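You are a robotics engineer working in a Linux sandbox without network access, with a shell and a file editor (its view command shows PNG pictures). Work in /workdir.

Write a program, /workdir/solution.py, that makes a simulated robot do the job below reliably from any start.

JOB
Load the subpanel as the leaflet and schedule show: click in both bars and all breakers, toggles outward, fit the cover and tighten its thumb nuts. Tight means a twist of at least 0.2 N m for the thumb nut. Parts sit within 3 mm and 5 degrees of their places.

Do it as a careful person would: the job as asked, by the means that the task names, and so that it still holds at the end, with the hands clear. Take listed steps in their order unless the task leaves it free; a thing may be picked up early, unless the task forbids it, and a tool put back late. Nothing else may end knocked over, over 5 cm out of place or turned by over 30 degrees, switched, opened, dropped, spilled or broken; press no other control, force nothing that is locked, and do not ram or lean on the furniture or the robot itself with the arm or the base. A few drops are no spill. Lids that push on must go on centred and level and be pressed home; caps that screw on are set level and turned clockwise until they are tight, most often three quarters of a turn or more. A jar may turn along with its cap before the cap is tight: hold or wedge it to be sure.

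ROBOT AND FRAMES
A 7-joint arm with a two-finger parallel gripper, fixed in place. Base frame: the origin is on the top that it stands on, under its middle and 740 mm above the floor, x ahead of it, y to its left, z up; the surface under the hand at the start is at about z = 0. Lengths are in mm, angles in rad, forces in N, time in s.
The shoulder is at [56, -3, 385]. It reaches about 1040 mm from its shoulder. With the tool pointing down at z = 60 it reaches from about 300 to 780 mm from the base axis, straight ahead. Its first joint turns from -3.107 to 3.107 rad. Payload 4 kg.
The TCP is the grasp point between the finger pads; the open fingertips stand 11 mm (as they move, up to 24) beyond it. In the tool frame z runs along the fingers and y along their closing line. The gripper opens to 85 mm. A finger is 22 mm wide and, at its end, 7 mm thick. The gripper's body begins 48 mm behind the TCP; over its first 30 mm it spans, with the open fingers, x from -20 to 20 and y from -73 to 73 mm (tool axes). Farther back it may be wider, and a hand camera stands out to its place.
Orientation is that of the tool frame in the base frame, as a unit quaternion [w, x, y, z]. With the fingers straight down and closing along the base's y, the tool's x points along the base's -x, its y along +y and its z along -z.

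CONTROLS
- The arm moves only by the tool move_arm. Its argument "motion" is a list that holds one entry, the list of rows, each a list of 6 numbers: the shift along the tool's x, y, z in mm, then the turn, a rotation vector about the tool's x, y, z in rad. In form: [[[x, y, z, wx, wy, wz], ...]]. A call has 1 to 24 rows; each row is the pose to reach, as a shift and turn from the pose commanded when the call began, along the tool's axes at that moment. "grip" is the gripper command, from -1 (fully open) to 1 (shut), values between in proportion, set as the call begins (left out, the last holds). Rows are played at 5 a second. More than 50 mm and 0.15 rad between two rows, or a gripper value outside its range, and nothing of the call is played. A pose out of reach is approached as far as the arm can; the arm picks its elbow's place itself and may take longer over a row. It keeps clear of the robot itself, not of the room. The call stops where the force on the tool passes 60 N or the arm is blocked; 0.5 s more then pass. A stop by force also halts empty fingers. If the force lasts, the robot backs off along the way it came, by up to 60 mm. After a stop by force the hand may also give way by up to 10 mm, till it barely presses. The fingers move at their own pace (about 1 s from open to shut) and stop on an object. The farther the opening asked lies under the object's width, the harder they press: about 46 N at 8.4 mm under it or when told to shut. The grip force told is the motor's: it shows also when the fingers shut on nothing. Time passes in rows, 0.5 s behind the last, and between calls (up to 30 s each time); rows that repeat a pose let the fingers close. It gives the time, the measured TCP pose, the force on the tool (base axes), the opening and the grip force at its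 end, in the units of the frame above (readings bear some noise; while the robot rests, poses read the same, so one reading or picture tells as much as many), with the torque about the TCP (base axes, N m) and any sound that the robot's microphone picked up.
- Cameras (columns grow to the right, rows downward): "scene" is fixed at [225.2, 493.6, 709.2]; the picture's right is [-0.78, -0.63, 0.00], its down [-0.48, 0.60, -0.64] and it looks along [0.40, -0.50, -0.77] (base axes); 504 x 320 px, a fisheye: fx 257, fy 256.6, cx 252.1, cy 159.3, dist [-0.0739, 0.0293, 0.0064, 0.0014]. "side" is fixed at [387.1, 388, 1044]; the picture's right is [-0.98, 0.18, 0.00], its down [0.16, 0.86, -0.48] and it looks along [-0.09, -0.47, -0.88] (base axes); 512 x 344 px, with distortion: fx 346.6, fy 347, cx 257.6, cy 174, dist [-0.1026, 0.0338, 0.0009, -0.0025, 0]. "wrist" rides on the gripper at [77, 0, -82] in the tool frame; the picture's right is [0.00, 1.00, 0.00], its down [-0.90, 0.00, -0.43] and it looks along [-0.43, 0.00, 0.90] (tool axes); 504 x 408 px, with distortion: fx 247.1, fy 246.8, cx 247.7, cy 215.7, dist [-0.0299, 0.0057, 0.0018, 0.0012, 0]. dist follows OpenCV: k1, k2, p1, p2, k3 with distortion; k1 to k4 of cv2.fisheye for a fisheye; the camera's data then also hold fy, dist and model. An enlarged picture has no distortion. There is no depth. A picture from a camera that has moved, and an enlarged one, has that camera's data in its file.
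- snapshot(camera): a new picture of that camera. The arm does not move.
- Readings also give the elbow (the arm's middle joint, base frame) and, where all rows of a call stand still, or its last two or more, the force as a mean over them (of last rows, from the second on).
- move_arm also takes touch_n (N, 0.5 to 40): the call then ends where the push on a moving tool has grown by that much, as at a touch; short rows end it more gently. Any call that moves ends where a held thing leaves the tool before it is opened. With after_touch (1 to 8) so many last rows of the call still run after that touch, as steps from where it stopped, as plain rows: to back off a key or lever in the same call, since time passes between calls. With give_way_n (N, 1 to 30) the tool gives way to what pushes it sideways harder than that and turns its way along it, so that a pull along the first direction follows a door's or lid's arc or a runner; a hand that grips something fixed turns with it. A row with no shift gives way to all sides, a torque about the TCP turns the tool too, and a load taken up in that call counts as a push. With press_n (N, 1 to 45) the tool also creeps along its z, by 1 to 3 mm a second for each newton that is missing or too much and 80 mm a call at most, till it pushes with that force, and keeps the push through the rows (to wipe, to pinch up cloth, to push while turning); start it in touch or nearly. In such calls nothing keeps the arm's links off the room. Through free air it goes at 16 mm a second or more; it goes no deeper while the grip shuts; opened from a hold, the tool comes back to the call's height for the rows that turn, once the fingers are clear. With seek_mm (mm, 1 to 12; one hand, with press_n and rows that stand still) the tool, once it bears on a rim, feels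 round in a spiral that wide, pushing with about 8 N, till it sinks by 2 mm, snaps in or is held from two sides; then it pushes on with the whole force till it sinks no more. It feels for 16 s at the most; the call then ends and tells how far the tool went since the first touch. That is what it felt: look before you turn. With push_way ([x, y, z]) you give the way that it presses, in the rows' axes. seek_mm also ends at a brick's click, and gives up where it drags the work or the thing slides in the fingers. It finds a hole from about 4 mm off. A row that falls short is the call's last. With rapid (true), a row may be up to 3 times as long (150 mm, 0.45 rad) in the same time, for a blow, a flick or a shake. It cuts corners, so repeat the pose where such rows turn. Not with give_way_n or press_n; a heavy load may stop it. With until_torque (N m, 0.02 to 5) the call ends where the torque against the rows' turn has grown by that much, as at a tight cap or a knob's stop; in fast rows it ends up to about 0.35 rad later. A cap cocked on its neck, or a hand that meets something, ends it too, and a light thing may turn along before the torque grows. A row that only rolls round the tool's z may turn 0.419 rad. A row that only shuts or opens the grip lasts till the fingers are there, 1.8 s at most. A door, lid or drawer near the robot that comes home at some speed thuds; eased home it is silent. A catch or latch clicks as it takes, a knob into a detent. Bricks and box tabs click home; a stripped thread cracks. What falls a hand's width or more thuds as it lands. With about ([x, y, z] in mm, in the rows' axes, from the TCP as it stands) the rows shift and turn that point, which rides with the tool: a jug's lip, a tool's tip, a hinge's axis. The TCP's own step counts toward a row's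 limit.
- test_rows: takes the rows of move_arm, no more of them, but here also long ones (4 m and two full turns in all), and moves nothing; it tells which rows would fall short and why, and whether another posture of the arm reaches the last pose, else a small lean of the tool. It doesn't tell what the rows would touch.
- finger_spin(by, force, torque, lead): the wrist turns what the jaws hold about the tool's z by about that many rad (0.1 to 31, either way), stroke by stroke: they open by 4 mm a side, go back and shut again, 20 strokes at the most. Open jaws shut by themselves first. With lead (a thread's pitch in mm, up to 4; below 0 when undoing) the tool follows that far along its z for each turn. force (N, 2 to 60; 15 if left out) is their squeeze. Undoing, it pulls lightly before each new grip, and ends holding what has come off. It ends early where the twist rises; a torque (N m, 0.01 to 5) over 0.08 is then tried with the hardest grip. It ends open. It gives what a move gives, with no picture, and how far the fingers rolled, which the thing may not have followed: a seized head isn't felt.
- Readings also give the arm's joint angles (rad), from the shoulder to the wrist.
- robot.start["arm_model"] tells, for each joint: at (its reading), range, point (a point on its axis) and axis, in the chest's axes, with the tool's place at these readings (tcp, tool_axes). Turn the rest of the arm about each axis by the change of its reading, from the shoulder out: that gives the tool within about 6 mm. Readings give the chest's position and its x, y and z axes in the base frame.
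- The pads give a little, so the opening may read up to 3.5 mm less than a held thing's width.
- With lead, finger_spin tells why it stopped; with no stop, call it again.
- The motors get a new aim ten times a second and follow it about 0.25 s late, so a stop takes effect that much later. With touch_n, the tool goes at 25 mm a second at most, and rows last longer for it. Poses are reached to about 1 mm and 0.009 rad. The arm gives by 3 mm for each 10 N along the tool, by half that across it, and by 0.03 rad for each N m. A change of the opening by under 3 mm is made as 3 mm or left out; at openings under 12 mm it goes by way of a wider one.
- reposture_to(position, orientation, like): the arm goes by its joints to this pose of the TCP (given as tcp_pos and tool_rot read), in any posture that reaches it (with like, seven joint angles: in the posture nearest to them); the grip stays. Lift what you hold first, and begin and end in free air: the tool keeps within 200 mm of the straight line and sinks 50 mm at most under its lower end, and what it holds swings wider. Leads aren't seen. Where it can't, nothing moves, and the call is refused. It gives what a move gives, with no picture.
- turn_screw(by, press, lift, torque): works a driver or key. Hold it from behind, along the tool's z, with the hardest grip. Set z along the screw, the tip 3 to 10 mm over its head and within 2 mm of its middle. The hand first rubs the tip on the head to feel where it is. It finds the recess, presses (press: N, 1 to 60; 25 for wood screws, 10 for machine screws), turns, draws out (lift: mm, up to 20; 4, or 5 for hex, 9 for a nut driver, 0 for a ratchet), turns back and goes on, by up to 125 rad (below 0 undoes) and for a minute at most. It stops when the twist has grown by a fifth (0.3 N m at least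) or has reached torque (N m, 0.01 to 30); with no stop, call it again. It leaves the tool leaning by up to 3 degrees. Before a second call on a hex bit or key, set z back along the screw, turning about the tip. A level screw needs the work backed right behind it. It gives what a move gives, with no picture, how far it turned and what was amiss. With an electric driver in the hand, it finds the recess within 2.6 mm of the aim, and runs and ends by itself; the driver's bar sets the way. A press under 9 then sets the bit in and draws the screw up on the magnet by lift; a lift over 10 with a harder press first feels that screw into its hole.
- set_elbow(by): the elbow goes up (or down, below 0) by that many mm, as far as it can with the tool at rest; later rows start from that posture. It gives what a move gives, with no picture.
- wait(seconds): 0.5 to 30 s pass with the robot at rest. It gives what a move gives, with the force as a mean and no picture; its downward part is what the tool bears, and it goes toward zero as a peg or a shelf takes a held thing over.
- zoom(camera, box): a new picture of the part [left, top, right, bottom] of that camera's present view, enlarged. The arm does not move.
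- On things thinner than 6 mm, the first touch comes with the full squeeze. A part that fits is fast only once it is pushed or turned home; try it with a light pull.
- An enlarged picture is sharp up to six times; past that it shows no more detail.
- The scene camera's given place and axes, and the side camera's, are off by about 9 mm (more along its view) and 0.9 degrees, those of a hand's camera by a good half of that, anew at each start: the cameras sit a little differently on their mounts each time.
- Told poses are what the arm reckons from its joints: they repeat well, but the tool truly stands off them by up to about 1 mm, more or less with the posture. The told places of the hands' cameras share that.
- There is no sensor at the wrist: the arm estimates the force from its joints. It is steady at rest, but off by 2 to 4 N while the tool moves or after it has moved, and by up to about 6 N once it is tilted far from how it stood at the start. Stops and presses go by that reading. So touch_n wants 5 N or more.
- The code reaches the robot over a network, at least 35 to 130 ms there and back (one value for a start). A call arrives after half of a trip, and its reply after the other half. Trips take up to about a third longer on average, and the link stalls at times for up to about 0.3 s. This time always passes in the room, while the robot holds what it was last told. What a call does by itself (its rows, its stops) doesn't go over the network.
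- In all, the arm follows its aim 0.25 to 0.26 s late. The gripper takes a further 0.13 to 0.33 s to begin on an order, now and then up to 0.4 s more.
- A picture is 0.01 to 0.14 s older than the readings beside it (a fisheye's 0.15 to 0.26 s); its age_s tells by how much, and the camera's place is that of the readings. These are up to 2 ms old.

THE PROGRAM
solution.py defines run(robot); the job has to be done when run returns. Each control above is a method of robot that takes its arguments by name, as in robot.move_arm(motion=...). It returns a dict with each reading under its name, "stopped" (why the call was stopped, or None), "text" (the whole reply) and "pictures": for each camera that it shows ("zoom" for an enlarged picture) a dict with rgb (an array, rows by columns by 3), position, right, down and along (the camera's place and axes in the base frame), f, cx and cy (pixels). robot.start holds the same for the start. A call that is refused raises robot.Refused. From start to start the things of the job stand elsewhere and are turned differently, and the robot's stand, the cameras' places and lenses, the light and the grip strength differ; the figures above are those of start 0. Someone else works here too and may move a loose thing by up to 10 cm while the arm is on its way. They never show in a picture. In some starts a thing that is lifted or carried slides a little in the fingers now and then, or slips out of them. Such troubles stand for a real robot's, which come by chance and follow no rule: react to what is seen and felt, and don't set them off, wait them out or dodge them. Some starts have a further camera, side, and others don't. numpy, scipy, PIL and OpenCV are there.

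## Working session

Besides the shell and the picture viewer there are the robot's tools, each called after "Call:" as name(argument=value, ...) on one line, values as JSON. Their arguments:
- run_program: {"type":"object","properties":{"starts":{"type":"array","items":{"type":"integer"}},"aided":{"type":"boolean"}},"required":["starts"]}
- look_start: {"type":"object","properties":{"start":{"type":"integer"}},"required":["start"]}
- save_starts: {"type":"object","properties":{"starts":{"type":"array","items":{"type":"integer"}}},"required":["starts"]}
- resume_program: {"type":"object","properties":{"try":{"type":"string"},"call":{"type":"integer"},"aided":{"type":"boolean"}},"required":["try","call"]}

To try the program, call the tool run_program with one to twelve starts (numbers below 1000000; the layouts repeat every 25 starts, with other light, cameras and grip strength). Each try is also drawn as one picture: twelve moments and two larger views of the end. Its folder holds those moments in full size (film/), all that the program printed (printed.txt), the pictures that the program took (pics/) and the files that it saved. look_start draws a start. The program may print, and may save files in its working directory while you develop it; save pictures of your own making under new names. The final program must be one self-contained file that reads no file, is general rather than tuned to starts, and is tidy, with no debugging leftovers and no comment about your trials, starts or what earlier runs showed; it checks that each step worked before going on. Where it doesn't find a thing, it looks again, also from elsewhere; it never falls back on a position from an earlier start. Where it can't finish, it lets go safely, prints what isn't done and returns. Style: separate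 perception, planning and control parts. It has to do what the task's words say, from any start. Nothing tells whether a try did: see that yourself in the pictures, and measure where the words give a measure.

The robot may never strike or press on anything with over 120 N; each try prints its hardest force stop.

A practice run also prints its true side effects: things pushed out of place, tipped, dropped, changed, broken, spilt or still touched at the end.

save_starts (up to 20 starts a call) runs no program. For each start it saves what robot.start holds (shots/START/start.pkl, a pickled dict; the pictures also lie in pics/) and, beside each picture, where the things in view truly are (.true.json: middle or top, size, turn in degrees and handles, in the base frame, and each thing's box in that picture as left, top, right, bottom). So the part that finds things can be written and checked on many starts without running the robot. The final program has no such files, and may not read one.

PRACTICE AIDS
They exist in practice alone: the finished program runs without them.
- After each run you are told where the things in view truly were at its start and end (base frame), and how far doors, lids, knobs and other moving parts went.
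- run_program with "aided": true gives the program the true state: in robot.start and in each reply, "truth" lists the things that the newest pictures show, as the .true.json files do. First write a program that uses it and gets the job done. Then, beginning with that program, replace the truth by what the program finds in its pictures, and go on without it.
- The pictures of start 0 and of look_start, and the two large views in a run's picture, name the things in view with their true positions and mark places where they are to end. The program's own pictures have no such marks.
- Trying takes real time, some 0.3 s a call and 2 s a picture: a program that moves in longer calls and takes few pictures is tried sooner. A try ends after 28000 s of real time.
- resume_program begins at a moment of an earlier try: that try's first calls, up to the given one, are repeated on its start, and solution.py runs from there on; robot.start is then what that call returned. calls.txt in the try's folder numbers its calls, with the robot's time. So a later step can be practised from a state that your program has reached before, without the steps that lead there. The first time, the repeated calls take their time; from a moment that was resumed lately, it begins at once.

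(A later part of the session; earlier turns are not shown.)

```bash
cd /workdir && cat src/c_vision.py; cat dev/d.py; cat dev/x_drop.py; cat dev/harness.py dev/tail.py
```

```text
# ======================================================================================
# Perception: pictures, and fitting a shape's edges to them
# ======================================================================================

class View:
    """A picture of the hand camera, with the place of the camera and of the fingers."""

    def __init__(self, picture, told, opening, mount):
        self.rgb = picture['rgb']
        self.tone = cv2.GaussianBlur(np.sqrt(self.rgb.astype(np.float32) + 4), (0, 0), 0.7)
        self.size = np.array(self.rgb.shape[1::-1])
        self.focal = np.array([picture['f'], picture.get('fy', picture['f'])], float)
        self.centre = np.array([picture['cx'], picture['cy']], float)
        self.distortion = picture.get('dist', np.zeros(5))
        self.told, self.tool = told, told @ inverse(CAMERA_ON_TOOL)
        self.fingers = (fingers(int(round(opening))) + box(30, 38, (-90, -64))).at(self.tool)
        self.remount(mount)

    def remount(self, mount):
        """Takes account of how the camera truly sits on its mount."""
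        self.pose = self.told @ mount
        self.eye = self.pose[:3, 3]

    def project(self, points):
        local = (points - self.eye) @ self.pose[:3, :3]
        depth = np.maximum(local[..., 2], 1e-3)
        x, y = np.clip(local[..., 0] / depth, -2, 2), np.clip(local[..., 1] / depth, -2, 2)
        k1, k2, p1, p2, k3 = self.distortion
        r2 = x * x + y * y
        radial = 1 + r2 * (k1 + r2 * (k2 + r2 * k3))
        bent = np.stack([x * radial + 2 * p1 * x * y + p2 * (r2 + 2 * x * x),
                         y * radial + 2 * p2 * x * y + p1 * (r2 + 2 * y * y)], -1)
        return bent * self.focal + self.centre

    def grain(self, point):
        """The size of a pixel there, in mm."""
        return np.linalg.norm(point - self.eye) / self.focal[0]

    def frames(self, points, border=4):
        pixels = self.project(points)
        return ((pixels > border) & (pixels < self.size - 1 - border)).all(-1)

    def shows(self, points, blockers):
        """Tells which points lie in the picture with neither the fingers nor a blocker before them."""
        shown = self.frames(points)
        if shown.any():
            middle = points[shown].mean(0)
            spread = np.linalg.norm(points[shown] - middle, axis=1).max()
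            sight = np.linspace(middle, self.eye, int(np.linalg.norm(self.eye - middle) / 30) + 2)
            blockers = self.fingers.grown(1.5) + blockers
            near = blockers[blockers.distance(sight).min(1) < spread + 15]
            shown[shown] = ~near.hide(points[shown], self.eye)
        return shown

    def sample(self, image, pixels):
        flat = pixels.reshape(len(pixels), -1, 2).astype(np.float32)
        values = cv2.remap(image, flat, None, cv2.INTER_LINEAR, borderMode=cv2.BORDER_REPLICATE)
        return values.reshape(pixels.shape[:-1] + image.shape[2:])

    def colours(self, points):
        return self.sample(self.rgb, self.project(points)) if len(points) else np.zeros((0, 3))


@dataclass
class Edges:
    """What pictures show across a shape's edges: per edge point, the nearest steps in colour."""
    point: np.ndarray
    across: np.ndarray
    pixel: np.ndarray       # mm per pixel across the edge
    length: np.ndarray      # of the point's piece of edge, in pixels
    offset: np.ndarray
    strength: np.ndarray

    @staticmethod
    def joined(parts):
        return Edges(*(np.concatenate(column) for column in zip(*(vars(part).values() for part in parts))))

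    def match(self, moved, spread):
        """Offset and weight of the step that suits each point best once it has moved across."""
        spread = np.maximum(spread, 0.7 * self.pixel)[:, None]
        weight = self.strength * np.exp(-0.5 * ((self.offset - moved[..., None]) / spread) ** 2)
        best = weight.argmax(-1)
        return self.offset[np.arange(len(self.point)), best], weight.max(-1)

    def slopes(self, pivot):
        """How far each point moves across its edge for a shift, and a turn about the pivot."""
        return np.hstack([self.across, np.cross(self.point - pivot, self.across)])


def find_edges(shape, pose, view, reach, blockers):
    """Looks for colour steps within `reach` of each visible edge point; None if there are few."""
    eye = apply(inverse(pose), view.eye)
    sight, grain = unit(shape.points - eye), np.linalg.norm(shape.points - eye, axis=1) / view.focal[0]
    facing = np.linalg.norm(np.cross(sight, shape.tangents), axis=1)
    resolved = shape.outline | (abs((sight * shape.discs).sum(1)) > 2.5 * grain)
    seen = (facing > 0.3) & resolved & view.frames(apply(pose, shape.points))
    seen[seen] = ~shape.body.grown(-0.15).hide(shape.sharp[seen], eye)
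    seen[seen] = view.shows(apply(pose, shape.points[seen]), blockers)
    if seen.sum() < 6:
        return None
    point, tangent = apply(pose, shape.points[seen]), shape.tangents[seen] @ pose[:3, :3].T
    across = unit(np.cross(point - view.eye, tangent))
    at = view.project(point)
    along = unit(view.project(point + 0.5 * tangent) - at)
    normal = along[:, ::-1] * [-1, 1]
    per_mm = ((view.project(point + 0.5 * across) - at) * normal).sum(1) * 2
    normal, pixel = normal * np.sign(per_mm)[:, None], 1 / abs(per_mm)
    span = int(np.clip(reach / np.median(pixel), 2, 60)) + 2
    run = np.arange(-span, span + 0.1, 0.5)
    grid = (at[:, None, None] + run[:, None, None] * normal[:, None, None]
            + np.array([-1.5, 0, 1.5])[:, None] * along[:, None, None])
    strip = view.sample(view.tone, grid)
    profile = strip.mean(2)
    step = np.linalg.norm(profile[:, 2:] - profile[:, :-2], axis=2)
    askew = np.linalg.norm(strip[:, 2:-2, 2] - strip[:, 2:-2, 0], axis=2) / 3
    before, here, after = step[:, :-2], step[:, 1:-1], step[:, 2:]
    peak = (here > before) & (here >= after)
    offset = run[2:-2] + 0.25 * (before - after) / np.minimum(before + after - 2 * here, -1e-6)
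    clear = np.maximum(here - askew, 0) * peak
    strength = clear ** 2 / (clear ** 2 + 0.3 ** 2)
    order = np.argsort(-strength * (1 - 0.3 * abs(run[2:-2]) / span), axis=1)[:, :5]
    strength = np.pad(np.take_along_axis(strength, order, 1), ((0, 0), (0, 5 - order.shape[1])))
    offset = np.pad(np.take_along_axis(offset * peak, order, 1), ((0, 0), (0, 5 - order.shape[1])))
    return Edges(point, across, pixel, (shape.lengths * facing / grain)[seen], offset * pixel[:, None], strength)


def settle(edges, slopes, spread, start=None, known=0.0, worth=20):
    """Least squares on the matched steps, drawn ever tighter. The unknowns are scaled so that
    1 is their usual size; `known` is how far they have strayed from their usual value already.
    The points err together, so they count as no more than `worth` independent ones."""
    change = np.zeros(slopes.shape[1]) if start is None else start
    for width in np.geomspace(max(spread, 0.25), 0.25, 6):
        offset, weight = edges.match(slopes @ change, width)
        weight = weight * worth / max(weight.sum(), worth) / (0.25 * edges.pixel ** 2 + 0.25 ** 2)
        system = slopes.T @ (slopes * weight[:, None]) + np.eye(len(change))
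        change = np.linalg.solve(system, slopes.T @ (weight * offset) - known)
    return change


def scan(edges, slopes, reach):
    """The best of a grid of values of the first three unknowns, and the grid's step in mm."""
    step = max(reach / 5, 0.8 * np.median(edges.pixel))
    ticks = np.arange(-int(reach / step), int(reach / step) + 1) * step
    scale = np.percentile(abs(slopes[:, :3]), 95, axis=0) + 1e-3
    grid = np.array(list(itertools.product(*[ticks[abs(ticks) <= 3 * s] / s for s in scale])))
    some = slice(None, None, len(slopes) // 200 + 1)
    few = Edges(*(column[some] for column in vars(edges).values()))
    votes = few.match(grid @ slopes[some, :3].T, 0.6 * step)[1] @ few.length
    return np.pad(grid[votes.argmax()], (0, slopes.shape[1] - 3)), step


def freedom(shifts, turns):
    """The ways that a thing may move, as columns (shift, turn in rad) of their usual size. The
    first two shifts and the first turn are the ones that are searched widely."""
    columns = [np.r_[v, 0, 0, 0] for v in shifts] + [np.r_[0, 0, 0, np.radians(v)] for v in turns]
    columns.insert(2, columns.pop(len(shifts)))
    return np.column_stack(columns)


FLAT = freedom([10 * X, 10 * Y], [10 * Z])
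NEARLY_FLAT = freedom([2 * X, 2 * Y, 0.6 * Z], [2 * Z, 0.15 * X, 0.15 * Y])
ALMOST_FIXED = freedom([1.5 * X, 1.5 * Y, 1.0 * Z], [0.3 * Z, 0.15 * X, 0.15 * Y])
ANY_WAY = freedom([10 * X, 10 * Y, 10 * Z], [10 * Z, 5 * X, 5 * Y])


@dataclass
class Fit:
    pose: np.ndarray
    score: float = 0.0      # the share of the visible edges that the pictures bear out
    seen: float = 0.0       # how many edge points were visible, against all in the shape's outline
    weight: float = 0.0     # how many pixels of edge speak for it, beyond what chance gives


def fit(shape, pose, views, ways, reach, blockers=Boxes()):
    """Moves the shape in the given ways until its edges lie on those of the pictures."""
    result, total = Fit(pose), np.zeros(ways.shape[1])
    for window in [reach] + [w for w in (3.0, 1.2) if w < reach]:
        found = [find_edges(shape, result.pose, view, 1.3 * window, blockers) for view in views]
        if not any(found):
            return Fit(result.pose)
        edges = Edges.joined([part for part in found if part])
        pivot = apply(result.pose, shape.middle)
        slopes = edges.slopes(pivot) @ ways
        start, spread = scan(edges, slopes, window) if window == reach > 1.5 else (None, window / 3)
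        change = settle(edges, slopes, spread, start, total)
        total += change
        motion = ways @ change
        matched = edges.match(slopes @ change, 0.4)[1]
        result = Fit(shift(motion[:3]) @ about(pivot, twist(motion[3:])) @ result.pose, matched.mean(),
                     len(slopes) / shape.outline.sum(), (matched - 0.3) @ edges.length)
    return result


def fit_in_hand(shape, grip, was_up, view, blockers):
    """Where a part lies between the pads, and whether it has slid there. Unless it has, its slant and
    its height along `was_up` (in its own frame) are known from the table that it was taken off."""
    pose, closing = view.tool @ inverse(grip.pose), view.tool[:3, 1]
    up = pose[:3, :3] @ was_up
    level = np.cross(closing, up)
    unmoved = fit(shape, pose, [view], freedom([2 * level, 0.6 * up, 0.5 * closing],
                                               [0.15 * closing, 0.3 * up, 0.15 * level]), 4, blockers)
    ways = freedom([2 * level, 2 * up, 0.5 * closing], [2.5 * closing, 0.4 * up, 0.4 * level])
    pinch = apply(view.tool, (fingertip(grip.width) - 7) * Z)
    guesses = [shift(-drop * unit(Z - closing * closing[2])) @ about(pinch, turn(closing, angle)) @ pose
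               for drop in range(0, 36, 5) for angle in np.r_[-45:46:7.5]]
    moved = max((fit(shape, guess, [view], ways, 4, blockers) for guess in guesses
                 if shape.body.at(guess).distance(pinch[None]).min() < 9), key=lambda each: each.weight, default=unmoved)
    distance, angle = difference(moved.pose @ shift(shape.middle), unmoved.pose @ shift(shape.middle))
    slid = moved.weight > (1.35 if distance > 3 or angle > 7 else 2.2) * unmoved.weight + 20
    return moved if slid else unmoved, slid


def sight_panel(guess, view, reach):
    """The panel as one picture shows it, within `reach` of the guess and either way round. Its slots
    repeat, so the fit begins at many places, and the best of these go on."""
    steps, fits = np.arange(-reach, reach + 1, 20), []
    starts = [guess @ shift(x, y, 0) for x, y in itertools.product(steps, steps)]
    for ways, window, keep in ((FLAT, 12, 5), (ANY_WAY, 6, 4), (ANY_WAY, 4, 1)):
        fits = sorted((fit(PANEL, start, [view], ways, window) for start in starts), key=lambda each: -each.weight)[:keep]
        starts = [shift(depth * unit(view.eye - guess[:3, 3])) @ each.pose @ turn(Z, yaw)
                  for each in fits for depth in (-12, 0, 12) for yaw in (0, 180)]
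    return fits[0]


def calibrate(sightings):
    """How the camera sits on its mount, and where the panel stands, from pictures of the panel, each with
    its pose in the camera's frame. At each the arm may have been a little off its readings."""
    def motion(values, usual_shift, usual_turn):
        return shift(usual_shift * values[:3]) @ twist(np.radians(usual_turn) * values[3:])

    def poses(unknowns):
        return motion(unknowns[:6], 6, 0.7), first @ motion(np.r_[unknowns[6:8], 0, 0, 0, unknowns[8]], 50, 20)

    def errors(unknowns):
        (mount, panel), rows = poses(unknowns), [unknowns]
        for (view, seen), slip in zip(sightings, unknowns[9:].reshape(-1, 6)):
            there = apply(seen, marks)
            due = apply(inverse(view.told @ motion(slip, 0.5, 0.06) @ mount) @ panel, marks)
            framed = view.frames(apply(view.pose, there))
            rows.append((due * there[:, 2:] / due[:, 2:] - there)[framed, :2].ravel() / 0.3)
        return np.concatenate(rows)

    marks = (PANEL_HULL + box(84, 90, (4, 20)) + box(40, 40, (14, 20))).corners()
    first = flattened(sightings[0][0].pose @ sightings[0][1])
    return poses(least_squares(errors, np.zeros(9 + 6 * len(sightings)), loss='soft_l1', f_scale=2).x)


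import sys,pickle,glob,json,time; sys.path.insert(0,'/workdir/dev')
import build; build.load(globals())
from layouts import things as truth_things
np.set_printoptions(precision=2,suppress=True,linewidth=200)
STARTS=sorted(int(d.split('/')[-1]) for d in glob.glob('/workdir/data/*'))
def LV(f,mount=np.eye(4)):
    p=pickle.load(open(f if f.endswith('.pkl') else f+'.pkl','rb')); T=np.eye(4); T[:3,:3]=p['rot'];T[:3,3]=p['tcp']
    v=View(p,frame(p['position'],np.array(p['right']),p['along']),p['opening'],mount); v.read=T; return v
def views(s,pat,mount=np.eye(4)): return [LV(f,mount) for f in sorted(glob.glob(f'/workdir/data/{s}/{pat}.pkl'))]
def true_pose(s,name):
    t=[t for t in truth_things(s) if t['name']==name][0]; return shift(*t['centre'][:2],0)@turn(Z,t['yaw'])
def canvas(v,k=2,gain=1.0): return np.clip(cv2.resize(v.rgb[:,:,::-1],None,fx=k,fy=k,interpolation=cv2.INTER_CUBIC)*gain,0,255).astype(np.uint8)
def dots(im,v,P,col=(0,255,0),r=0):
    k=im.shape[1]/v.size[0]
    for u,w in np.round((v.project(P)+.5)*k-.5).astype(int):
        if 0<=u<im.shape[1] and 0<=w<im.shape[0]: im[max(w-r,0):w+r+1,max(u-r,0):u+r+1]=col
def draw(im,v,shape,pose,col=(0,255,0),r=0):
    ok=~shape.body.grown(-.15).hide(shape.sharp,apply(inverse(pose),v.eye)); dots(im,v,apply(pose,shape.points[ok]),col,r)
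def wire(im,v,B,col=(0,255,255)):
    C=B.corners().reshape(-1,8,3)
    for c in C:
        for i in range(8):
            for b in (1,2,4):
                if not i&b: dots(im,v,np.linspace(c[i],c[i|b],int(np.linalg.norm(c[i]-c[i|b])*2)+2),col)
def mosaic(ims,nc,out='/workdir/tmp/m.png'):
    h=max(i.shape[0] for i in ims);w=max(i.shape[1] for i in ims); ims=[cv2.copyMakeBorder(i,0,h-i.shape[0],0,w-i.shape[1],0) for i in ims]
    while len(ims)%nc: ims.append(ims[0]*0)
    cv2.imwrite(out,np.vstack([np.hstack(ims[i:i+nc]) for i in range(0,len(ims),nc)]))
def show6(T): return np.r_[T[:3,3],np.degrees(rotvec(T))]
def unpack(d): return d and Part(MODELS[d['model']], d['pose'], d['score'], {KINDS[k]: v for k, v in d['misfits'].items()}, d['grain'], d['screws'])
def load_scene(d):
    if not d: return None
    sc = Scene(d['table']); sc.panel = d['panel']; sc.boards = {(LEAFLET, SCHEDULE_BOARD)[k]: v for k, v in d['boards'].items()}
    sc.loose = [unpack(p) for p in d['loose']]; sc.fitted = [unpack(p) for p in d['fitted']]; return sc
def RD(run): return sorted(glob.glob(f"/workdir/runs/{run}*"),key=len)[0]
def RV(run,n,mount=None):
    p=pickle.load(open(f'{RD(run)}/v{n:04d}.pkl','rb')); p['rgb']=cv2.imdecode(p['jpg'],1)[:,:,::-1].copy()
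    v=View(p,p['told'],p['opening'],p['mount'] if mount is None else mount); v.d=p; v.n=n; v.scene=load_scene(p['scene']); v.part=unpack(p['part']); return v
def RVS(run,a=0,b=9999,mount=None): return [RV(run,n,mount) for n in sorted(int(f[-8:-4]) for f in glob.glob(RD(run)+'/v*.pkl')) if a<=n<=b]
def RS(run,k):
    st=pickle.load(open(f'{RD(run)}/state{k:02d}.pkl','rb')); return load_scene(st['scene']),st
def desc(p):
    if p is None: return 'None'
    up = 'xyz'[abs(p.pose[2, :3]).argmax()]; up = ('+' if p.pose[2, 'xyz'.index(up)] > 0 else '-') + up
    m = sorted(p.misfits.values())
    return f"<{p.kind.name[:9]} {p.middle.round().astype(int)} {up} s={p.score:.2f} g={p.grain:.1f}" + (f" mis={m[0]:.2f}/{m[1]:.2f}" if len(m) > 1 else f" scr={p.screws:.1f}" if p.model in BARS else '') + '>'
def overlay(v,sc,k=2,gain=1.0):
    im=canvas(v,k,gain)
    for p in sc.loose+sc.fitted: draw(im,v,p.model.shape,p.pose,(0,255,0) if p in sc.loose else (255,255,0))
    return im
# dev hook: after n places, drop parts into the panel and photograph them
import os
_rng = np.random.default_rng()
_N = {100: 0, 101: 2, 102: 3, 103: 5, 105: 7, 106: 9}
def _drop_run(self, place):
    k = PLACES.index(place); n = DEV.setdefault('n', None)
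    if n is None:
        key = int(abs(self.scene.panel[0, 3]) * 10) ; n = DEV['n'] = CFG['fill'].pop(0) if False else None
    return k
_complete = Job.complete
def _claim():
    for i, n in enumerate(CFG['fills']):
        try: os.close(os.open(f"/workdir/tmp/claim_{CFG['tag']}_{i}", os.O_CREAT | os.O_EXCL)); return n
        except FileExistsError: pass
    return 4
def complete(self, place):
    k = PLACES.index(place)
    if 'n' not in DEV: DEV['n'] = _claim(); log('FILL', DEV['n'])
    if k < DEV['n']: return _complete(self, place)
    if k >= min(DEV['n'] + 4, 14): raise Missing('dev stop')
    arm, panel = self.arm, self.scene.panel
    self.unseen = box(150, 130, (0, 120)).at(panel) if k > DEV['n'] else Boxes()
    try:
        part = self.find(place.kind); self.pick_up(part, Transfer(self.scene, part, None))
        goals = []
        while len(goals) < 10:
            T = shift(apply(panel, [_rng.uniform(-120, 120), _rng.uniform(-100, 100), _rng.uniform(170, 220)])) @ turn(Z, _rng.uniform(0, 360)) @ turn(X, _rng.uniform(0, 40)) @ DOWN
            if Posture(T).room[0] > 5: goals.append(T)
        self.go_to_first(goals); log('DROP', part.kind.name, (inverse(panel) @ arm.tool)[:3, 3].round())
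        arm.set_fingers(FULL_OPENING); self.scene.loose.remove(part); self.part = None
        self.unseen = box(150, 130, (0, 120)).at(panel); corners = PANEL_HULL.at(panel).corners(); ns = []
        for side in [Z] + [slanted(24, heading(a)) for a in range(0, 360, 90)]:
            with suppress(Setback):
                self.go_to_see(corners, 370, [(way, 3 * np.linalg.norm(way - side)) for way in [side] + [w for w, _ in FROM_ABOVE]])
                ns.append(arm.look(corners, 30).n)
        log('DROPPED', KINDS.index(part.kind), *ns)
    except Setback: self.recover()
Job.complete = complete
CFG = {}
exec(open('/workdir/dev/cfg.py').read())
_run = run
DEV = dict(calls=0, t=0.0, pic=0, depth=0)
def s6(T): return np.r_[T[:3, 3], np.degrees(rotvec(T))].round(1)
def log(*a): LOG.write(f"{DEV['calls']:4d} {DEV['t']:6.0f} " + ' '.join(str(x) for x in a) + '\n')
class Spy:
    def __init__(s, robot): s._r = robot; s.start = robot.start; s.Refused = robot.Refused
    def __getattr__(s, name):
        f = getattr(s._r, name)
        def call(**kw):
            try: r = f(**kw)
            except s.Refused as e: log('REFUSED', name, e); raise
            DEV['calls'] += 1; DEV['t'] = r.get('time', DEV['t'])
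            if 'truth' in r: DEV['truth'] = r['truth']
            if 'tcp_pos' in r and name not in ('snapshot', 'zoom'):
                extra = [l[:170] for l in r['text'].split('\n') if not l.startswith(('time', 'tcp_pos', 'tool_rot', 'ft_force', 'torque', 'opening', 'finger_force', 'joint', 'elbow', 'chest', 'mean f'))]
                extra = [l.replace('out of reach, approached as far as the arm can:','OOR').replace("the force on the tool changed by as much as was asked; the commanded pose now lies on the row's line, as far along as the tool got", 'touch') for l in extra]
                o = {k: (np.round(v, 2) if k != 'push_way' else '') for k, v in kw.items() if k != 'motion'}
                log('   .', name if name != 'move_arm' else len(kw['motion'][0]), *[f'{k}={v}' for k, v in o.items()], 'p', np.array(r['tcp_pos']), 'F', np.array(r['ft_force']), 'Tz', r['torque'][2], 'op', r['opening'], 'q', np.array(r['joint angles']).round(1), 'el', round(r['elbow'][2]), *extra)
            return r
        return call
def pack(p): return dict(model=MODELS.index(p.model), pose=p.pose, score=p.score, misfits={KINDS.index(k): v for k, v in p.misfits.items()}, grain=p.grain, screws=p.screws)
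def unpack(d): return Part(MODELS[d['model']], d['pose'], d['score'], {KINDS[k]: v for k, v in d['misfits'].items()}, d['grain'], d['screws'])
def dump_scene(sc):
    return sc and dict(table=sc.table, panel=sc.panel, boards={(0 if k is LEAFLET else 1): v for k, v in sc.boards.items()}, loose=[pack(p) for p in sc.loose], fitted=[pack(p) for p in sc.fitted])
def load_scene(d):
    sc = Scene(d['table']); sc.panel = d['panel']; sc.boards = {(LEAFLET, SCHEDULE_BOARD)[k]: v for k, v in d['boards'].items()}
    sc.loose = [unpack(p) for p in d['loose']]; sc.fitted = [unpack(p) for p in d['fitted']]; return sc
def desc(p, sc=None):
    if p is None: return 'None'
    up = 'xyz'[abs(p.pose[2, :3]).argmax()]; up = ('+' if p.pose[2, 'xyz'.index(up)] > 0 else '-') + up
    m = sorted(p.misfits.values())
    return f"<{p.kind.name[:9]} {p.middle.round().astype(int)} {up} s={p.score:.2f} g={p.grain:.1f}" + (f" mis={m[0]:.2f}/{m[1]:.2f}" if len(m) > 1 else f" scr={p.screws:.1f}" if p.model in BARS else '') + '>'
def wrap(cls, name, before=None, after=None):
    f = getattr(cls, name)
    def g(self, *a, **k):
        if before: log(name, before(self, *a, **k))
        t = time.process_time(); r = f(self, *a, **k)
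        if after: log(name, '->', after(self, r, *a, **k), f'cpu={time.process_time() - t:.1f}')
        return r
    setattr(cls, name, g)
def install_spies():
    global fit
    view0 = Arm.view
    def view(self, picture):
        v = view0(self, picture); n = DEV['calls']; v.n = n
        d = {k: x for k, x in picture.items() if k != 'rgb'}; job = DEV.get('job')
        d.update(jpg=cv2.imencode('.jpg', picture['rgb'][:, :, ::-1], [cv2.IMWRITE_JPEG_QUALITY, 96, cv2.IMWRITE_JPEG_SAMPLING_FACTOR, cv2.IMWRITE_JPEG_SAMPLING_FACTOR_444])[1], told=v.told, opening=self.opening, mount=self.mount, truth=DEV.get('truth'),
                 held=self.held and (self.held.pose, self.held.width), scene=job and dump_scene(job.scene), part=job and job.part and pack(job.part), step=DEV.get('step'))
        pickle.dump(d, open(f'v{n:04d}.pkl', 'wb')); log('   pic', 'zoom' if 'dist' not in picture else 'wide'); return v
    Arm.view = view
    fit0 = fit
    def fit(shape, pose, views, ways, reach, blockers=Boxes()):
        r = fit0(shape, pose, views, ways, reach, blockers); who = sys._getframe(1).f_code.co_name
        if who not in ('judge', 'score_part', 'fit_in_hand', 'sight_panel', 'find_boards', '<listcomp>', '<genexpr>'): log('   fit', who, f's={r.score:.2f} seen={r.seen:.2f}', s6(inverse(pose) @ r.pose))
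        return r
    global fit_in_hand, calibrate, sight_panel
    cal0, sp0 = calibrate, sight_panel
    def calibrate(s):
        r = cal0(s); log('   cal', len(s), s6(r[0]), s6(r[1])); return r
    def sight_panel(g, v, *a):
        r = sp0(g, v, *a); log('   sight', f's={r.score:.2f} seen={r.seen:.2f}', s6(inverse(g) @ r.pose)); return r
    fih = fit_in_hand
    def fit_in_hand(shape, grip, up, view, blockers):
        r, slid = fih(shape, grip, up, view, blockers); pose = view.tool @ inverse(grip.pose)
        log('   in_hand', f's={r.score:.2f} seen={r.seen:.2f} w={r.weight:.0f}', s6(shift(-shape.middle) @ inverse(pose) @ r.pose @ shift(shape.middle)), 'SLID' * bool(slid)); return r, slid
    def save(self, place):
        k = PLACES.index(place); DEV['step'] = k
        pickle.dump(dict(scene=dump_scene(self.scene), mount=self.arm.mount, offs=self.arm.camera_offsets, lens=self.arm.lens_picture, calls=DEV['calls']), open(f'state{k:02d}.pkl', 'wb'))
        if k >= CFG.get('stop', 99): raise Missing('dev stop')
        return f'===== {k} {place.kind.name} {place.where}'
    wrap(Job, 'fill', save)
    wrap(Scout, 'survey', None, lambda s, r: f'{len(s.scene.boards)} boards\n' + '\n'.join(desc(p) for p in s.scene.loose))
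    wrap(Scout, 'measure_panel', None, lambda s, r, *a: (r, s6(s.arm.mount), r and s6(s.scene.panel)))
    wrap(Scout, 'inspect', lambda s, p: desc(p), lambda s, r, p: desc(r))
    wrap(Scout, 'tour', lambda s, *a: '')
    wrap(Scene, 'track', None, lambda s, r, v: 'gone ' + ' '.join(desc(p) for p in r))
    wrap(Scene, 'search', None, lambda s, r, *a, **k: len(s.loose))
    tilt = lambda T: round(np.degrees(np.arccos(np.clip(-T[2, 2], -1, 1))))
    wrap(Job, 'pick_up', lambda s, p, *a: desc(p), lambda s, r, *a: f'w={s.arm.held.width:.0f} tilt={tilt(s.arm.tool)}')
    wrap(Job, 'carry', None, lambda s, r, *a: f'place={r[1]} tilt={tilt(s.arm.tool)}')
    wrap(Job, 'twist', None, lambda s, r, nut, g, length, od: f'{r} len={length} od={od} z={s.arm.tool[2,3]:.1f}')
    for n in ('set_down', 'install', 'recover'): wrap(Job, n, lambda s, *a: '')
    wrap(Job, 'let_go', lambda s, *a, **k: f'snaps={s.arm.snaps} pops={s.arm.pops}')
    err0 = Setback.__init__
    def err(self, *a):
        if a and a[0] != 'there is no clear route': log('SETBACK', *a)
        else: log('   noroute')
        err0(self, *a)
    Setback.__init__ = err
def run(robot):
    global LOG
    globals()['print'] = lambda *a: (log('PRINT', *a), sys.stdout.write(' '.join(map(str, a))[:CFG.get('cut', 150)] + '\n'))
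    LOG = open('log.txt', 'w', buffering=1); install_spies(); t0 = time.time()
    init0 = Job.__init__
    def init(self, arm): init0(self, arm); DEV['job'] = self; arm.lens_picture = robot.start['pictures']['wrist']
    Job.__init__ = init
    if 'resume' in CFG:
        def when(folder, k): return next(float(l.split()[1]) for l in open(f'/workdir/runs/{folder}/log.txt') if f'fill ===== {k} ' in l)
        folder, k = min(CFG['resume'], key=lambda c: abs(when(*c) - robot.start['time'])); st = pickle.load(open(f'/workdir/runs/{folder}/state{k:02d}.pkl', 'rb')); DEV['calls'] = st['calls']
        robot.start['pictures'] = {'wrist': st['lens']}
        def survey(self): self.scene = load_scene(st['scene']); self.arm.mount = st['mount']; self.arm.camera_offsets = st['offs']
        Scout.survey = survey
        fill0 = Job.complete; Job.complete = lambda self, place: fill0(self, place) if PLACES.index(place) >= k else None
    if 'offset' in CFG:
        lower0 = Job.lower; rng = np.random.default_rng(1)
        Job.lower = lambda self, target, *a: lower0(self, shift(CFG['offset'] * (self.part.model is not KNOB) * heading(rng.uniform(0, 360))) @ target, *a)
    if 'extra' in CFG: exec(open(CFG['extra']).read(), globals())
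    if 'skip' in CFG:
        fill1 = Job.complete; Job.complete = lambda self, place: fill1(self, place) if PLACES.index(place) not in CFG['skip'] else None
    try: _run(Spy(robot))
    except Exception: log(traceback.format_exc()); print('CRASH', traceback.format_exc()[-500:])
    print(f"step {DEV.get('step')} t={DEV['t']:.0f} real={time.time() - t0:.0f}")
# ---------------- development harness ----------------
import sys, time, pickle, os, traceback, glob
np.set_printoptions(precision=2, suppress=True, linewidth=220)
exec(open('/workdir/dev/harness.py').read())
```

```bash
cd /workdir && cat src/e_plan.py
```

```text
# ======================================================================================
# Planning: the arm's reach and its routes
# ======================================================================================

SHOULDER = np.array([60.0, 0.0, 384.8])
UPPER_ARM, FOREARM, WRIST = 420.8, 314.3, 309.5
NEAREST, FARTHEST = 251.0, 720.0        # the wrist's centre from the shoulder
LEAST_LEAN = 0.17                       # of the upper arm, in rad: more upright, the elbow wanders off
DOWN = turn(Y, 180) @ turn(Z, 180)      # fingers down, camera ahead
TABLE = box(2000, 2000, (-50, -1))


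class Setback(Exception):
    """A step can't be done, or didn't work, as things stand."""


class Missing(Setback):
    """A part is nowhere to be seen."""


class Posture:
    """How the arm stands, with its elbow up, for each of many poses of the tool."""

    def __init__(self, tools):
        tools = np.reshape(tools, (-1, 4, 4))
        self.wrist = tools[:, :3, 3] - WRIST * tools[:, :3, 2]
        arm = self.wrist - SHOULDER
        self.span = np.linalg.norm(arm, axis=1)
        self.swing = np.arctan2(arm[:, 1], arm[:, 0])
        bend = np.arccos(np.clip((self.span ** 2 - UPPER_ARM ** 2 - FOREARM ** 2) / (2 * UPPER_ARM * FOREARM), -1, 1))
        self.lean = (np.arccos(arm[:, 2] / self.span)
                     - np.arctan2(FOREARM * np.sin(bend), UPPER_ARM + FOREARM * np.cos(bend)))
        forearm = Rotation.from_euler('ZY', np.column_stack([self.swing, self.lean + bend])).as_matrix()
        self.elbow = self.wrist - FOREARM * forearm[:, :, 2]
        m = forearm.transpose(0, 2, 1) @ tools[:, :3, :3] * [-1, -1, 1]
        self.flex = np.arccos(np.clip(m[:, 2, 2], -1, 1))
        self.tuck = m[:, 0, 2]      # how far the hand bends inward; bent outward, the wrist is apt to flip over
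        self.roll = -np.arctan2(m[:, 1, 0] - m[:, 0, 1], m[:, 0, 0] + m[:, 1, 1])
        self.wring = -np.arctan2(m[:, 1, 2], self.tuck) * np.minimum(1, self.flex / 0.4)

    @property
    def room(self):
        """How far the arm is from the nearest of its limits, in steps of 3 mm or 0.02 rad."""
        angles = [self.lean - LEAST_LEAN, 2.6 - abs(self.swing), 1.9 - self.flex, self.tuck + 0.1 * self.flex ** 2,
                  2.8 - abs(self.roll), 2.8 - abs(self.roll - self.wring)]
        return np.minimum(np.min(angles, axis=0) / 0.02, np.minimum(self.span - NEAREST, FARTHEST - self.span) / 3)

    def strain(self, reserve=0.0):
        """Grows toward the joints' ends; infinite where less room is left than the reserve."""
        excess = np.maximum([abs(self.roll - self.wring) - 1.5, abs(self.wring) - 0.6, NEAREST + 15 - self.span,
                             self.span - FARTHEST + 40, 0.35 - self.lean, 0.2 - self.tuck], 0)
        return np.where(self.room > reserve, [0.33, 0.5, 2e-3, 3e-4, 10, 10] @ excess ** 2, np.inf)

    def forearm_gap(self, obstacles):
        points = np.linspace(self.wrist, self.elbow, 5).reshape(-1, 3)
        tall = obstacles[obstacles.middle[:, 2] + np.linalg.norm(obstacles.half, axis=1) > 150]
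        return tall.distance(points).min(0, initial=1e3).reshape(5, -1).min(0) - 50


def within_reach(tools):
    """The tool's poses, each moved outward or inward just as far as the arm needs."""
    arm = tools[:, :3, 3] - WRIST * tools[:, :3, 2] - SHOULDER
    out = np.linalg.norm(arm[:, :2], axis=1)
    least, most = (np.sqrt(np.maximum(span ** 2 - arm[:, 2] ** 2, 0)) for span in (NEAREST, FARTHEST))
    drop = arm[:, 2] - UPPER_ARM * np.cos(LEAST_LEAN)
    least = np.maximum(least, UPPER_ARM * np.sin(LEAST_LEAN) + np.sqrt(np.maximum(FOREARM ** 2 - drop ** 2, 0)))
    tools = tools.copy()
    tools[:, :2, 3] += unit(arm[:, :2]) * (np.clip(out, np.maximum(least, 150), most) - out)[:, None]
    return tools


def coordinates(tool):
    """A pose as swing, distance and height of the wrist, tilt against the upright, and roll."""
    wrist = tool[:3, 3] - WRIST * tool[:3, 2] - SHOULDER
    swing = np.arctan2(wrist[1], wrist[0])
    local = twist(-swing * Z) @ tool
    tilt = unit(np.cross(-Z, local[:3, 2])) * np.arccos(np.clip(-local[2, 2], -1, 1))
    roll = np.radians(bearing((twist(-tilt) @ local)[:3, 0]))
    return np.r_[swing, apply(twist(-swing * Z), tool[:3, 3] - SHOULDER), tilt[:2], roll]


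def sweep(start, end, count):
    """Poses from one set of coordinates to another, both included."""
    steps = np.linspace(start, end, count)
    swing = Rotation.from_rotvec(np.outer(steps[:, 0], Z))
    tilt = Rotation.from_rotvec(np.pad(steps[:, 4:6], ((0, 0), (0, 1))))
    tools = np.tile(SAME, (count, 1, 1))
    tools[:, :3, :3] = (swing * tilt * Rotation.from_rotvec(np.outer(steps[:, 6], Z))).as_matrix() @ DOWN[:3, :3]
    tools[:, :3, 3] = swing.apply(steps[:, 1:4]) + SHOULDER
    return tools


def travel(start, end):
    """About how far the hand goes between coordinates, with turns counted as ways too."""
    change = (end - start) * [450, 1, 1, 1, 330, 330, 200]
    return np.linalg.norm(change, axis=-1)


def plan_route(start, goal, body, obstacles):
    """Poses that take the hand, whose solid is `body`, clear of everything; and its gap at each."""
    for narrows in (10, 90):
        if route := find_route(start, goal, body, obstacles + TABLE, narrows):
            return route
    raise Setback('there is no clear route')


def find_route(start, goal, body, obstacles, narrows):
    """A route that has as little room as its ends only within `narrows` mm of them, if there is one."""
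    ends = np.array([start, goal])
    end_gaps, start_room = np.minimum(body.gaps(ends, obstacles), 20) - 1.5, Posture(start).room[0]
    arm_gap = min(Posture(start).forearm_gap(obstacles)[0] - 3, 10)

    def leg(a, b):
        wanted = sweep(a, b, int(travel(a, b) / 9) + 2)
        tools = within_reach(wanted)
        offsets = np.linalg.norm(tools[:, None, :3, 3] - ends[:, :3, 3], axis=2)
        tools[offsets.min(1) < 1] = wanted[offsets.min(1) < 1]
        posture, gaps = Posture(tools), body.gaps(tools, obstacles, 40)
        needed = np.minimum((end_gaps + 0.2 * np.maximum(offsets - narrows, 0)).min(1), 20)
        reached = (posture.room > np.minimum(start_room - 3 + offsets[:, 0] / 40, -1.5)) | (offsets[:, 0] < 25)
        return (tools, gaps) if (reached & (gaps >= needed) & (posture.forearm_gap(obstacles) > arm_gap)).all() else None

    nodes = [coordinates(start), coordinates(goal)]
    for tool in (start, goal):
        offsets = [height * Z for height in (30, 70, 120, 190, 280)] + [-80 * tool[:3, 2], -160 * tool[:3, 2]]
        offsets += [110 * heading(angle) + height * Z for angle in range(0, 360, 60) for height in (20, 90)]
        stops = [coordinates(via) for via in within_reach(np.array([shift(offset) @ tool for offset in offsets]))]
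        nodes += stops + [stop * [1, 1, 1, 1, 0, 0, 1] for stop in stops[1:5]] + [stops[4] * [1, 1, 1, 1, 0, 0, 0]]
    nodes = np.array(nodes)
    lengths = travel(nodes[:, None], nodes[None]) + 25
    stuck = [k for k in range(2, len(nodes)) if leg(nodes[k], nodes[k]) is None]
    lengths[stuck], lengths[:, stuck] = np.inf, np.inf
    legs = {}
    for _ in range(400):
        costs, before = dijkstra(lengths, indices=1, return_predecessors=True)
        if np.isinf(costs[0]):
            break
        node, route = 0, []
        while node != 1:
            pair = node, before[node]
            if pair not in legs:
                legs[pair] = leg(nodes[node], nodes[before[node]])
            if legs[pair] is None:
                lengths[pair] = lengths[pair[::-1]] = np.inf
                break
            route.append(legs[pair])
            node = before[node]
        else:
            return route
    return None


def camera_poses(target, toward_eye, distance):
    """Poses of the tool that show the target from that side, in the picture's part beyond the fingers."""
    ahead = frame(target + distance * toward_eye, X, -toward_eye)
    return np.array([ahead @ turn(Z, roll) @ turn(X, -8) @ inverse(CAMERA_ON_TOOL) for roll in range(0, 360, 20)])


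def lookouts(targets, sides, distance, start, opening, obstacles, blockers=Boxes(), roll=None):
    """Poses of the tool for a picture of these points, best first; `sides` are (way to the eye, drawback)."""
    middle, options = targets.mean(0), []
    for toward_eye, drawback in sides:
        tools = camera_poses(middle, toward_eye, distance)
        posture = Posture(tools)
        cost = drawback + posture.strain() + 4 * blockers.hide(targets, middle + distance * toward_eye).mean()
        cost += (travel(coordinates(start), np.array([coordinates(tool) for tool in tools])) / 800 if roll is None
                 else 3 * abs(posture.roll - roll))
        cost[np.minimum(hand(opening).gaps(tools, obstacles + TABLE), posture.forearm_gap(obstacles)) < 25] = np.inf
        options.append((cost.min(), tools[cost.argmin()]))
    return [tool for cost, tool in sorted(options, key=lambda option: option[0]) if np.isfinite(cost)]


def overlook(swing, distance=480):
    """A pose high over everything, from which the camera sees the worktop on that side."""
    return shift(SHOULDER * X + distance * heading(swing) + 400 * Z) @ turn(Z, swing) @ turn(Y, -12) @ DOWN


def slanted(degrees, toward):
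    return np.cos(np.radians(degrees)) * Z + np.sin(np.radians(degrees)) * unit(toward)


def facing(normal):
    """Sides from which to look at a face."""
    return [(slanted(slant, heading(bearing(normal) + aside)), abs(slant - 50) / 40 + abs(aside) / 40)
            for slant in (30, 40, 50, 60) for aside in (-40, -20, 0, 20, 40)] if abs(normal[2]) < 0.5 else FROM_ABOVE


FROM_ABOVE = [(Z, 0.0)] + [(slanted(slant, heading(angle)), slant / 40) for slant in (18, 36) for angle in range(0, 360, 45)]


# ======================================================================================
# Planning: grips, and setting a part down on the way to turn it over
# ======================================================================================

APPROACH = 35.0     # the hand comes to a grip, and leaves it, along the fingers over this distance


def by_size(grips, in_panel=False):
    """Each width and opening that occurs among some grips, and which of them have it."""
    sizes = np.array([(int(grip.width), grip.opening(in_panel)) for grip in grips])
    return [(*size, (sizes == size).all(1)) for size in np.unique(sizes, axis=0).tolist()]


def grip_costs(poses, grips, obstacles, in_panel=False, leeway=0.0, hover=20.0):
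    """How awkward each grip is on the part at each pose; infinite where it can't be taken.
    A grip that is already taken gets some leeway, since it is never quite as planned."""
    poses = np.reshape(poses, (-1, 4, 4))
    if not len(poses):
        return np.zeros((0, len(grips)))
    tools = poses[:, None] @ np.array([grip.pose for grip in grips])
    backed = tools @ shift(-APPROACH * Z)
    room = np.minimum(Posture(backed).room, Posture(shift(hover * Z) @ tools).room)
    costs = np.where(room > -0.5 - leeway / 1.5, Posture(tools).strain(1 - leeway), np.inf).reshape(len(poses), -1)
    costs += np.array([grip.drawback for grip in grips]) + (5 if in_panel else 1.2) * (1 + tools[..., 2, 2])
    costs[tools[..., 2, 2] > (-0.7 if in_panel else 0.05) + 0.02 * leeway] = np.inf
    obstacles = obstacles + TABLE
    for width, opening, mine in by_size(grips, in_panel):
        for body, where in ((fingers(width), tools), (hand(opening), tools), (hand(opening), backed)):
            chosen = np.isfinite(costs) & mine
            if chosen.any():
                gaps = body.gaps(where[chosen], obstacles, 12)
                costs[chosen] += np.where(gaps > (1 if in_panel else 2) - leeway, (12 - gaps) / 30, np.inf)
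    chosen = np.isfinite(costs)
    if chosen.any():
        costs[chosen] += np.where(Posture(tools[chosen]).forearm_gap(obstacles) > 15, 0, np.inf)
    return costs


def makeshift(grip, pose):
    """A grip as it is, less deep, or turned a little, and clear of the table: ways out of a tight spot."""
    turns = [(X, 0)] + [(axis, side * angle) for axis, angles in ((X, (7, 14)), (Y, (5, 10)), (Z, (6, 12, 18, 24)))
                        for angle in angles for side in (-1, 1)]
    for (axis, angle), back in itertools.product(turns, (0, 5)):
        tool = grip.pose @ about((fingertip(grip.width) - 7) * Z, turn(axis, angle)) @ shift(-back * Z)
        skew = abs(angle) * (axis is not Y)
        variant = Grip(tool, grip.width, grip.drawback + skew / 15 + back / 10, False, 2 + skew / 2)
        rise = 1.5 - (fingers(variant.opening()) + fingers(int(grip.width))).at(pose @ tool).corners()[:, 2].min()
        if rise < 5.5:
            yield replace(variant, pose=shift(max(rise, 0) * pose[2, :3]) @ tool)


def take_hold(grips, body):
    """Tells for each grip whether the open fingers pass a solid, and both pads then find it."""
    tools, sound = np.array([grip.pose for grip in grips]), np.zeros(len(grips), bool)
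    for width, opening, mine in by_size(grips):
        pad = box(9, (width / 2 - 6, width / 2), (fingertip(width) - 30, fingertip(width) - 4))
        sound[mine] = ((fingers(opening).gaps(tools[mine], body) > 1) & (pad.gaps(tools[mine], body) < -1.5)
                       & (pad.at(turn(Z, 180)).gaps(tools[mine], body) < -1.5))
    return sound


def free_spots(scene, part, count=5):
    """Roomy spots on the table, within easy reach and not far out of the part's way."""
    grid = np.array([(x, y, 0) for x in range(-520, 521, 20) for y in range(-280, 341, 20)])
    spots = apply(scene.panel, grid)
    room = scene.solids(without=part).distance(spots + 10 * Z).min(0)
    out = np.linalg.norm(spots[:, :2] - SHOULDER[:2], axis=1)
    detour = sum(np.linalg.norm(spots - point, axis=1) for point in (part.middle, scene.panel[:3, 3]))
    cost = detour / 400 + np.maximum(abs(out - 450) - 60, 0) / 50 + np.maximum(130 - room, 0) / 30
    cost[(room < 62) | (abs(np.arctan2(spots[:, 1], spots[:, 0] - SHOULDER[0])) > 2.1)] = np.inf
    chosen = []
    while len(chosen) < count and np.isfinite(cost.min()):
        chosen.append((spots[cost.argmin()], cost.min()))
        cost[np.linalg.norm(spots - chosen[-1][0], axis=1) < 90] = np.inf
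    return chosen


class Transfer:
    """The cheapest chain of grips and stops on the table that takes a part to its place, or,
    with no place, just out of the way."""
    STOP = 2.0

    def __init__(self, scene, part, place):
        self.model, self.obstacles = part.model, scene.solids(without=part)
        self.goals = [scene.panel @ place.pose @ turn(Z, yaw) for yaw in part.model.yaws] if place else []
        stops = [(shift(spot) @ turn(Z, yaw) @ rest, cost / 3) for spot, cost in free_spots(scene, part)
                 for rest in part.model.rests(part.model.parked) for yaw in range(0, 360, 30)]
        stops = [(pose, cost) for pose, cost in stops if part.model.shape.body.gaps(pose, self.obstacles)[0] > 10]
        self.poses = np.array(self.goals + [pose for pose, _ in stops])
        self.costs = self.costs_at_targets(self.model.grips)
        toll = np.array([0.0] * len(self.goals) + [self.STOP + cost for _, cost in stops])
        self.remaining = np.where(toll > 0, np.inf, 0) if place else toll
        for _ in range(4):
            self.once_held = (self.costs + self.remaining[:, None]).min(0)
            if place:
                self.remaining = np.where(toll > 0, toll + (self.costs + self.once_held).min(1), 0)

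    def costs_at_targets(self, grips, leeway=0.0):
        unfit = [0 if grip.firm else np.inf for grip in grips]
        return np.vstack([grip_costs(self.goals, grips, self.obstacles, True, leeway, self.model.hover) + unfit,
                          grip_costs(self.poses[len(self.goals):], grips, self.obstacles, False, leeway)])

    def grips(self, part):
        """The grips that can be taken on the part as it lies, best first."""
        grips = list(self.model.grips)
        costs = grip_costs(part.pose, grips, self.obstacles)[0] + (np.inf if part.lodged else self.once_held)
        if np.isfinite(costs).sum() < 3:
            by_stop = (self.costs + self.remaining[:, None])[len(self.goals):].min(0, initial=np.inf)
            others, later = zip(*[(variant, cost + 2) for grip, cost in zip(grips, by_stop)
                                  for variant in makeshift(grip, part.pose)])
            later = np.where(take_hold(others, self.model.shape.body), later, np.inf)
            grips, costs = grips + list(others), np.r_[costs, grip_costs(part.pose, others, self.obstacles)[0] + later]
        return [grips[k] for k in np.argsort(costs) if np.isfinite(costs[k])]

    def targets(self, held):
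        """Where to take the part, which is held like this, best first, and whether that is its place."""
        costs = self.costs_at_targets([held], leeway=1.5)[:, 0] + self.remaining
        return [(self.poses[k], k < len(self.goals)) for k in np.argsort(costs) if np.isfinite(costs[k])]


def longest_stroke(nut, grip, obstacles):
    """The yaw of the grip on the nut from which it can be turned farthest clockwise, and how far."""
    yaws = np.arange(360, -360, -10)
    tools = np.array([nut @ turn(Z, yaw) @ grip.pose for yaw in yaws])
    posture, best, run = Posture(tools), (0, 0), 0
    free = (posture.room > 0) & (hand(grip.opening()).gaps(tools, obstacles) > 1.5) & (posture.forearm_gap(obstacles) > 15)
    for k in range(1, len(yaws)):
        run = run + 10 if free[k - 1] and free[k] else 0
        best = max(best, (run, yaws[k] + run))
    return best[::-1]


def plan_strokes(nut, obstacles):
    """The grip at which each stroke on a nut begins, and the stroke's length in degrees. That is a little
    short of a multiple of the nut's flats, so that the next stroke finds them square to the jaws."""
    grips = tilted_grips(25, 6, range(0, 41, 5), [0], lead=19)
    options = [(grip, *longest_stroke(nut, grip, obstacles)) for grip in grips]
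    grip, yaw, length = max(options, key=lambda option: min(option[2], 270) / (1 + 2 * option[0].drawback))
    if length < 40:
        raise Setback('there is no room to turn the nut')
    return Grip(turn(Z, yaw) @ grip.pose, grip.width), min((length + 5) // 45, 6) * 45 - 5


def stroke(nut, grip, start, end):
    """The poses that turn a nut from one clockwise angle to another and follow its thread."""
    angles = np.linspace(start, end, int(abs(end - start) / 8) + 2)
    return [nut @ shift(-angle / 360 * Z) @ turn(Z, -angle) @ grip.pose for angle in angles[1:]]
```

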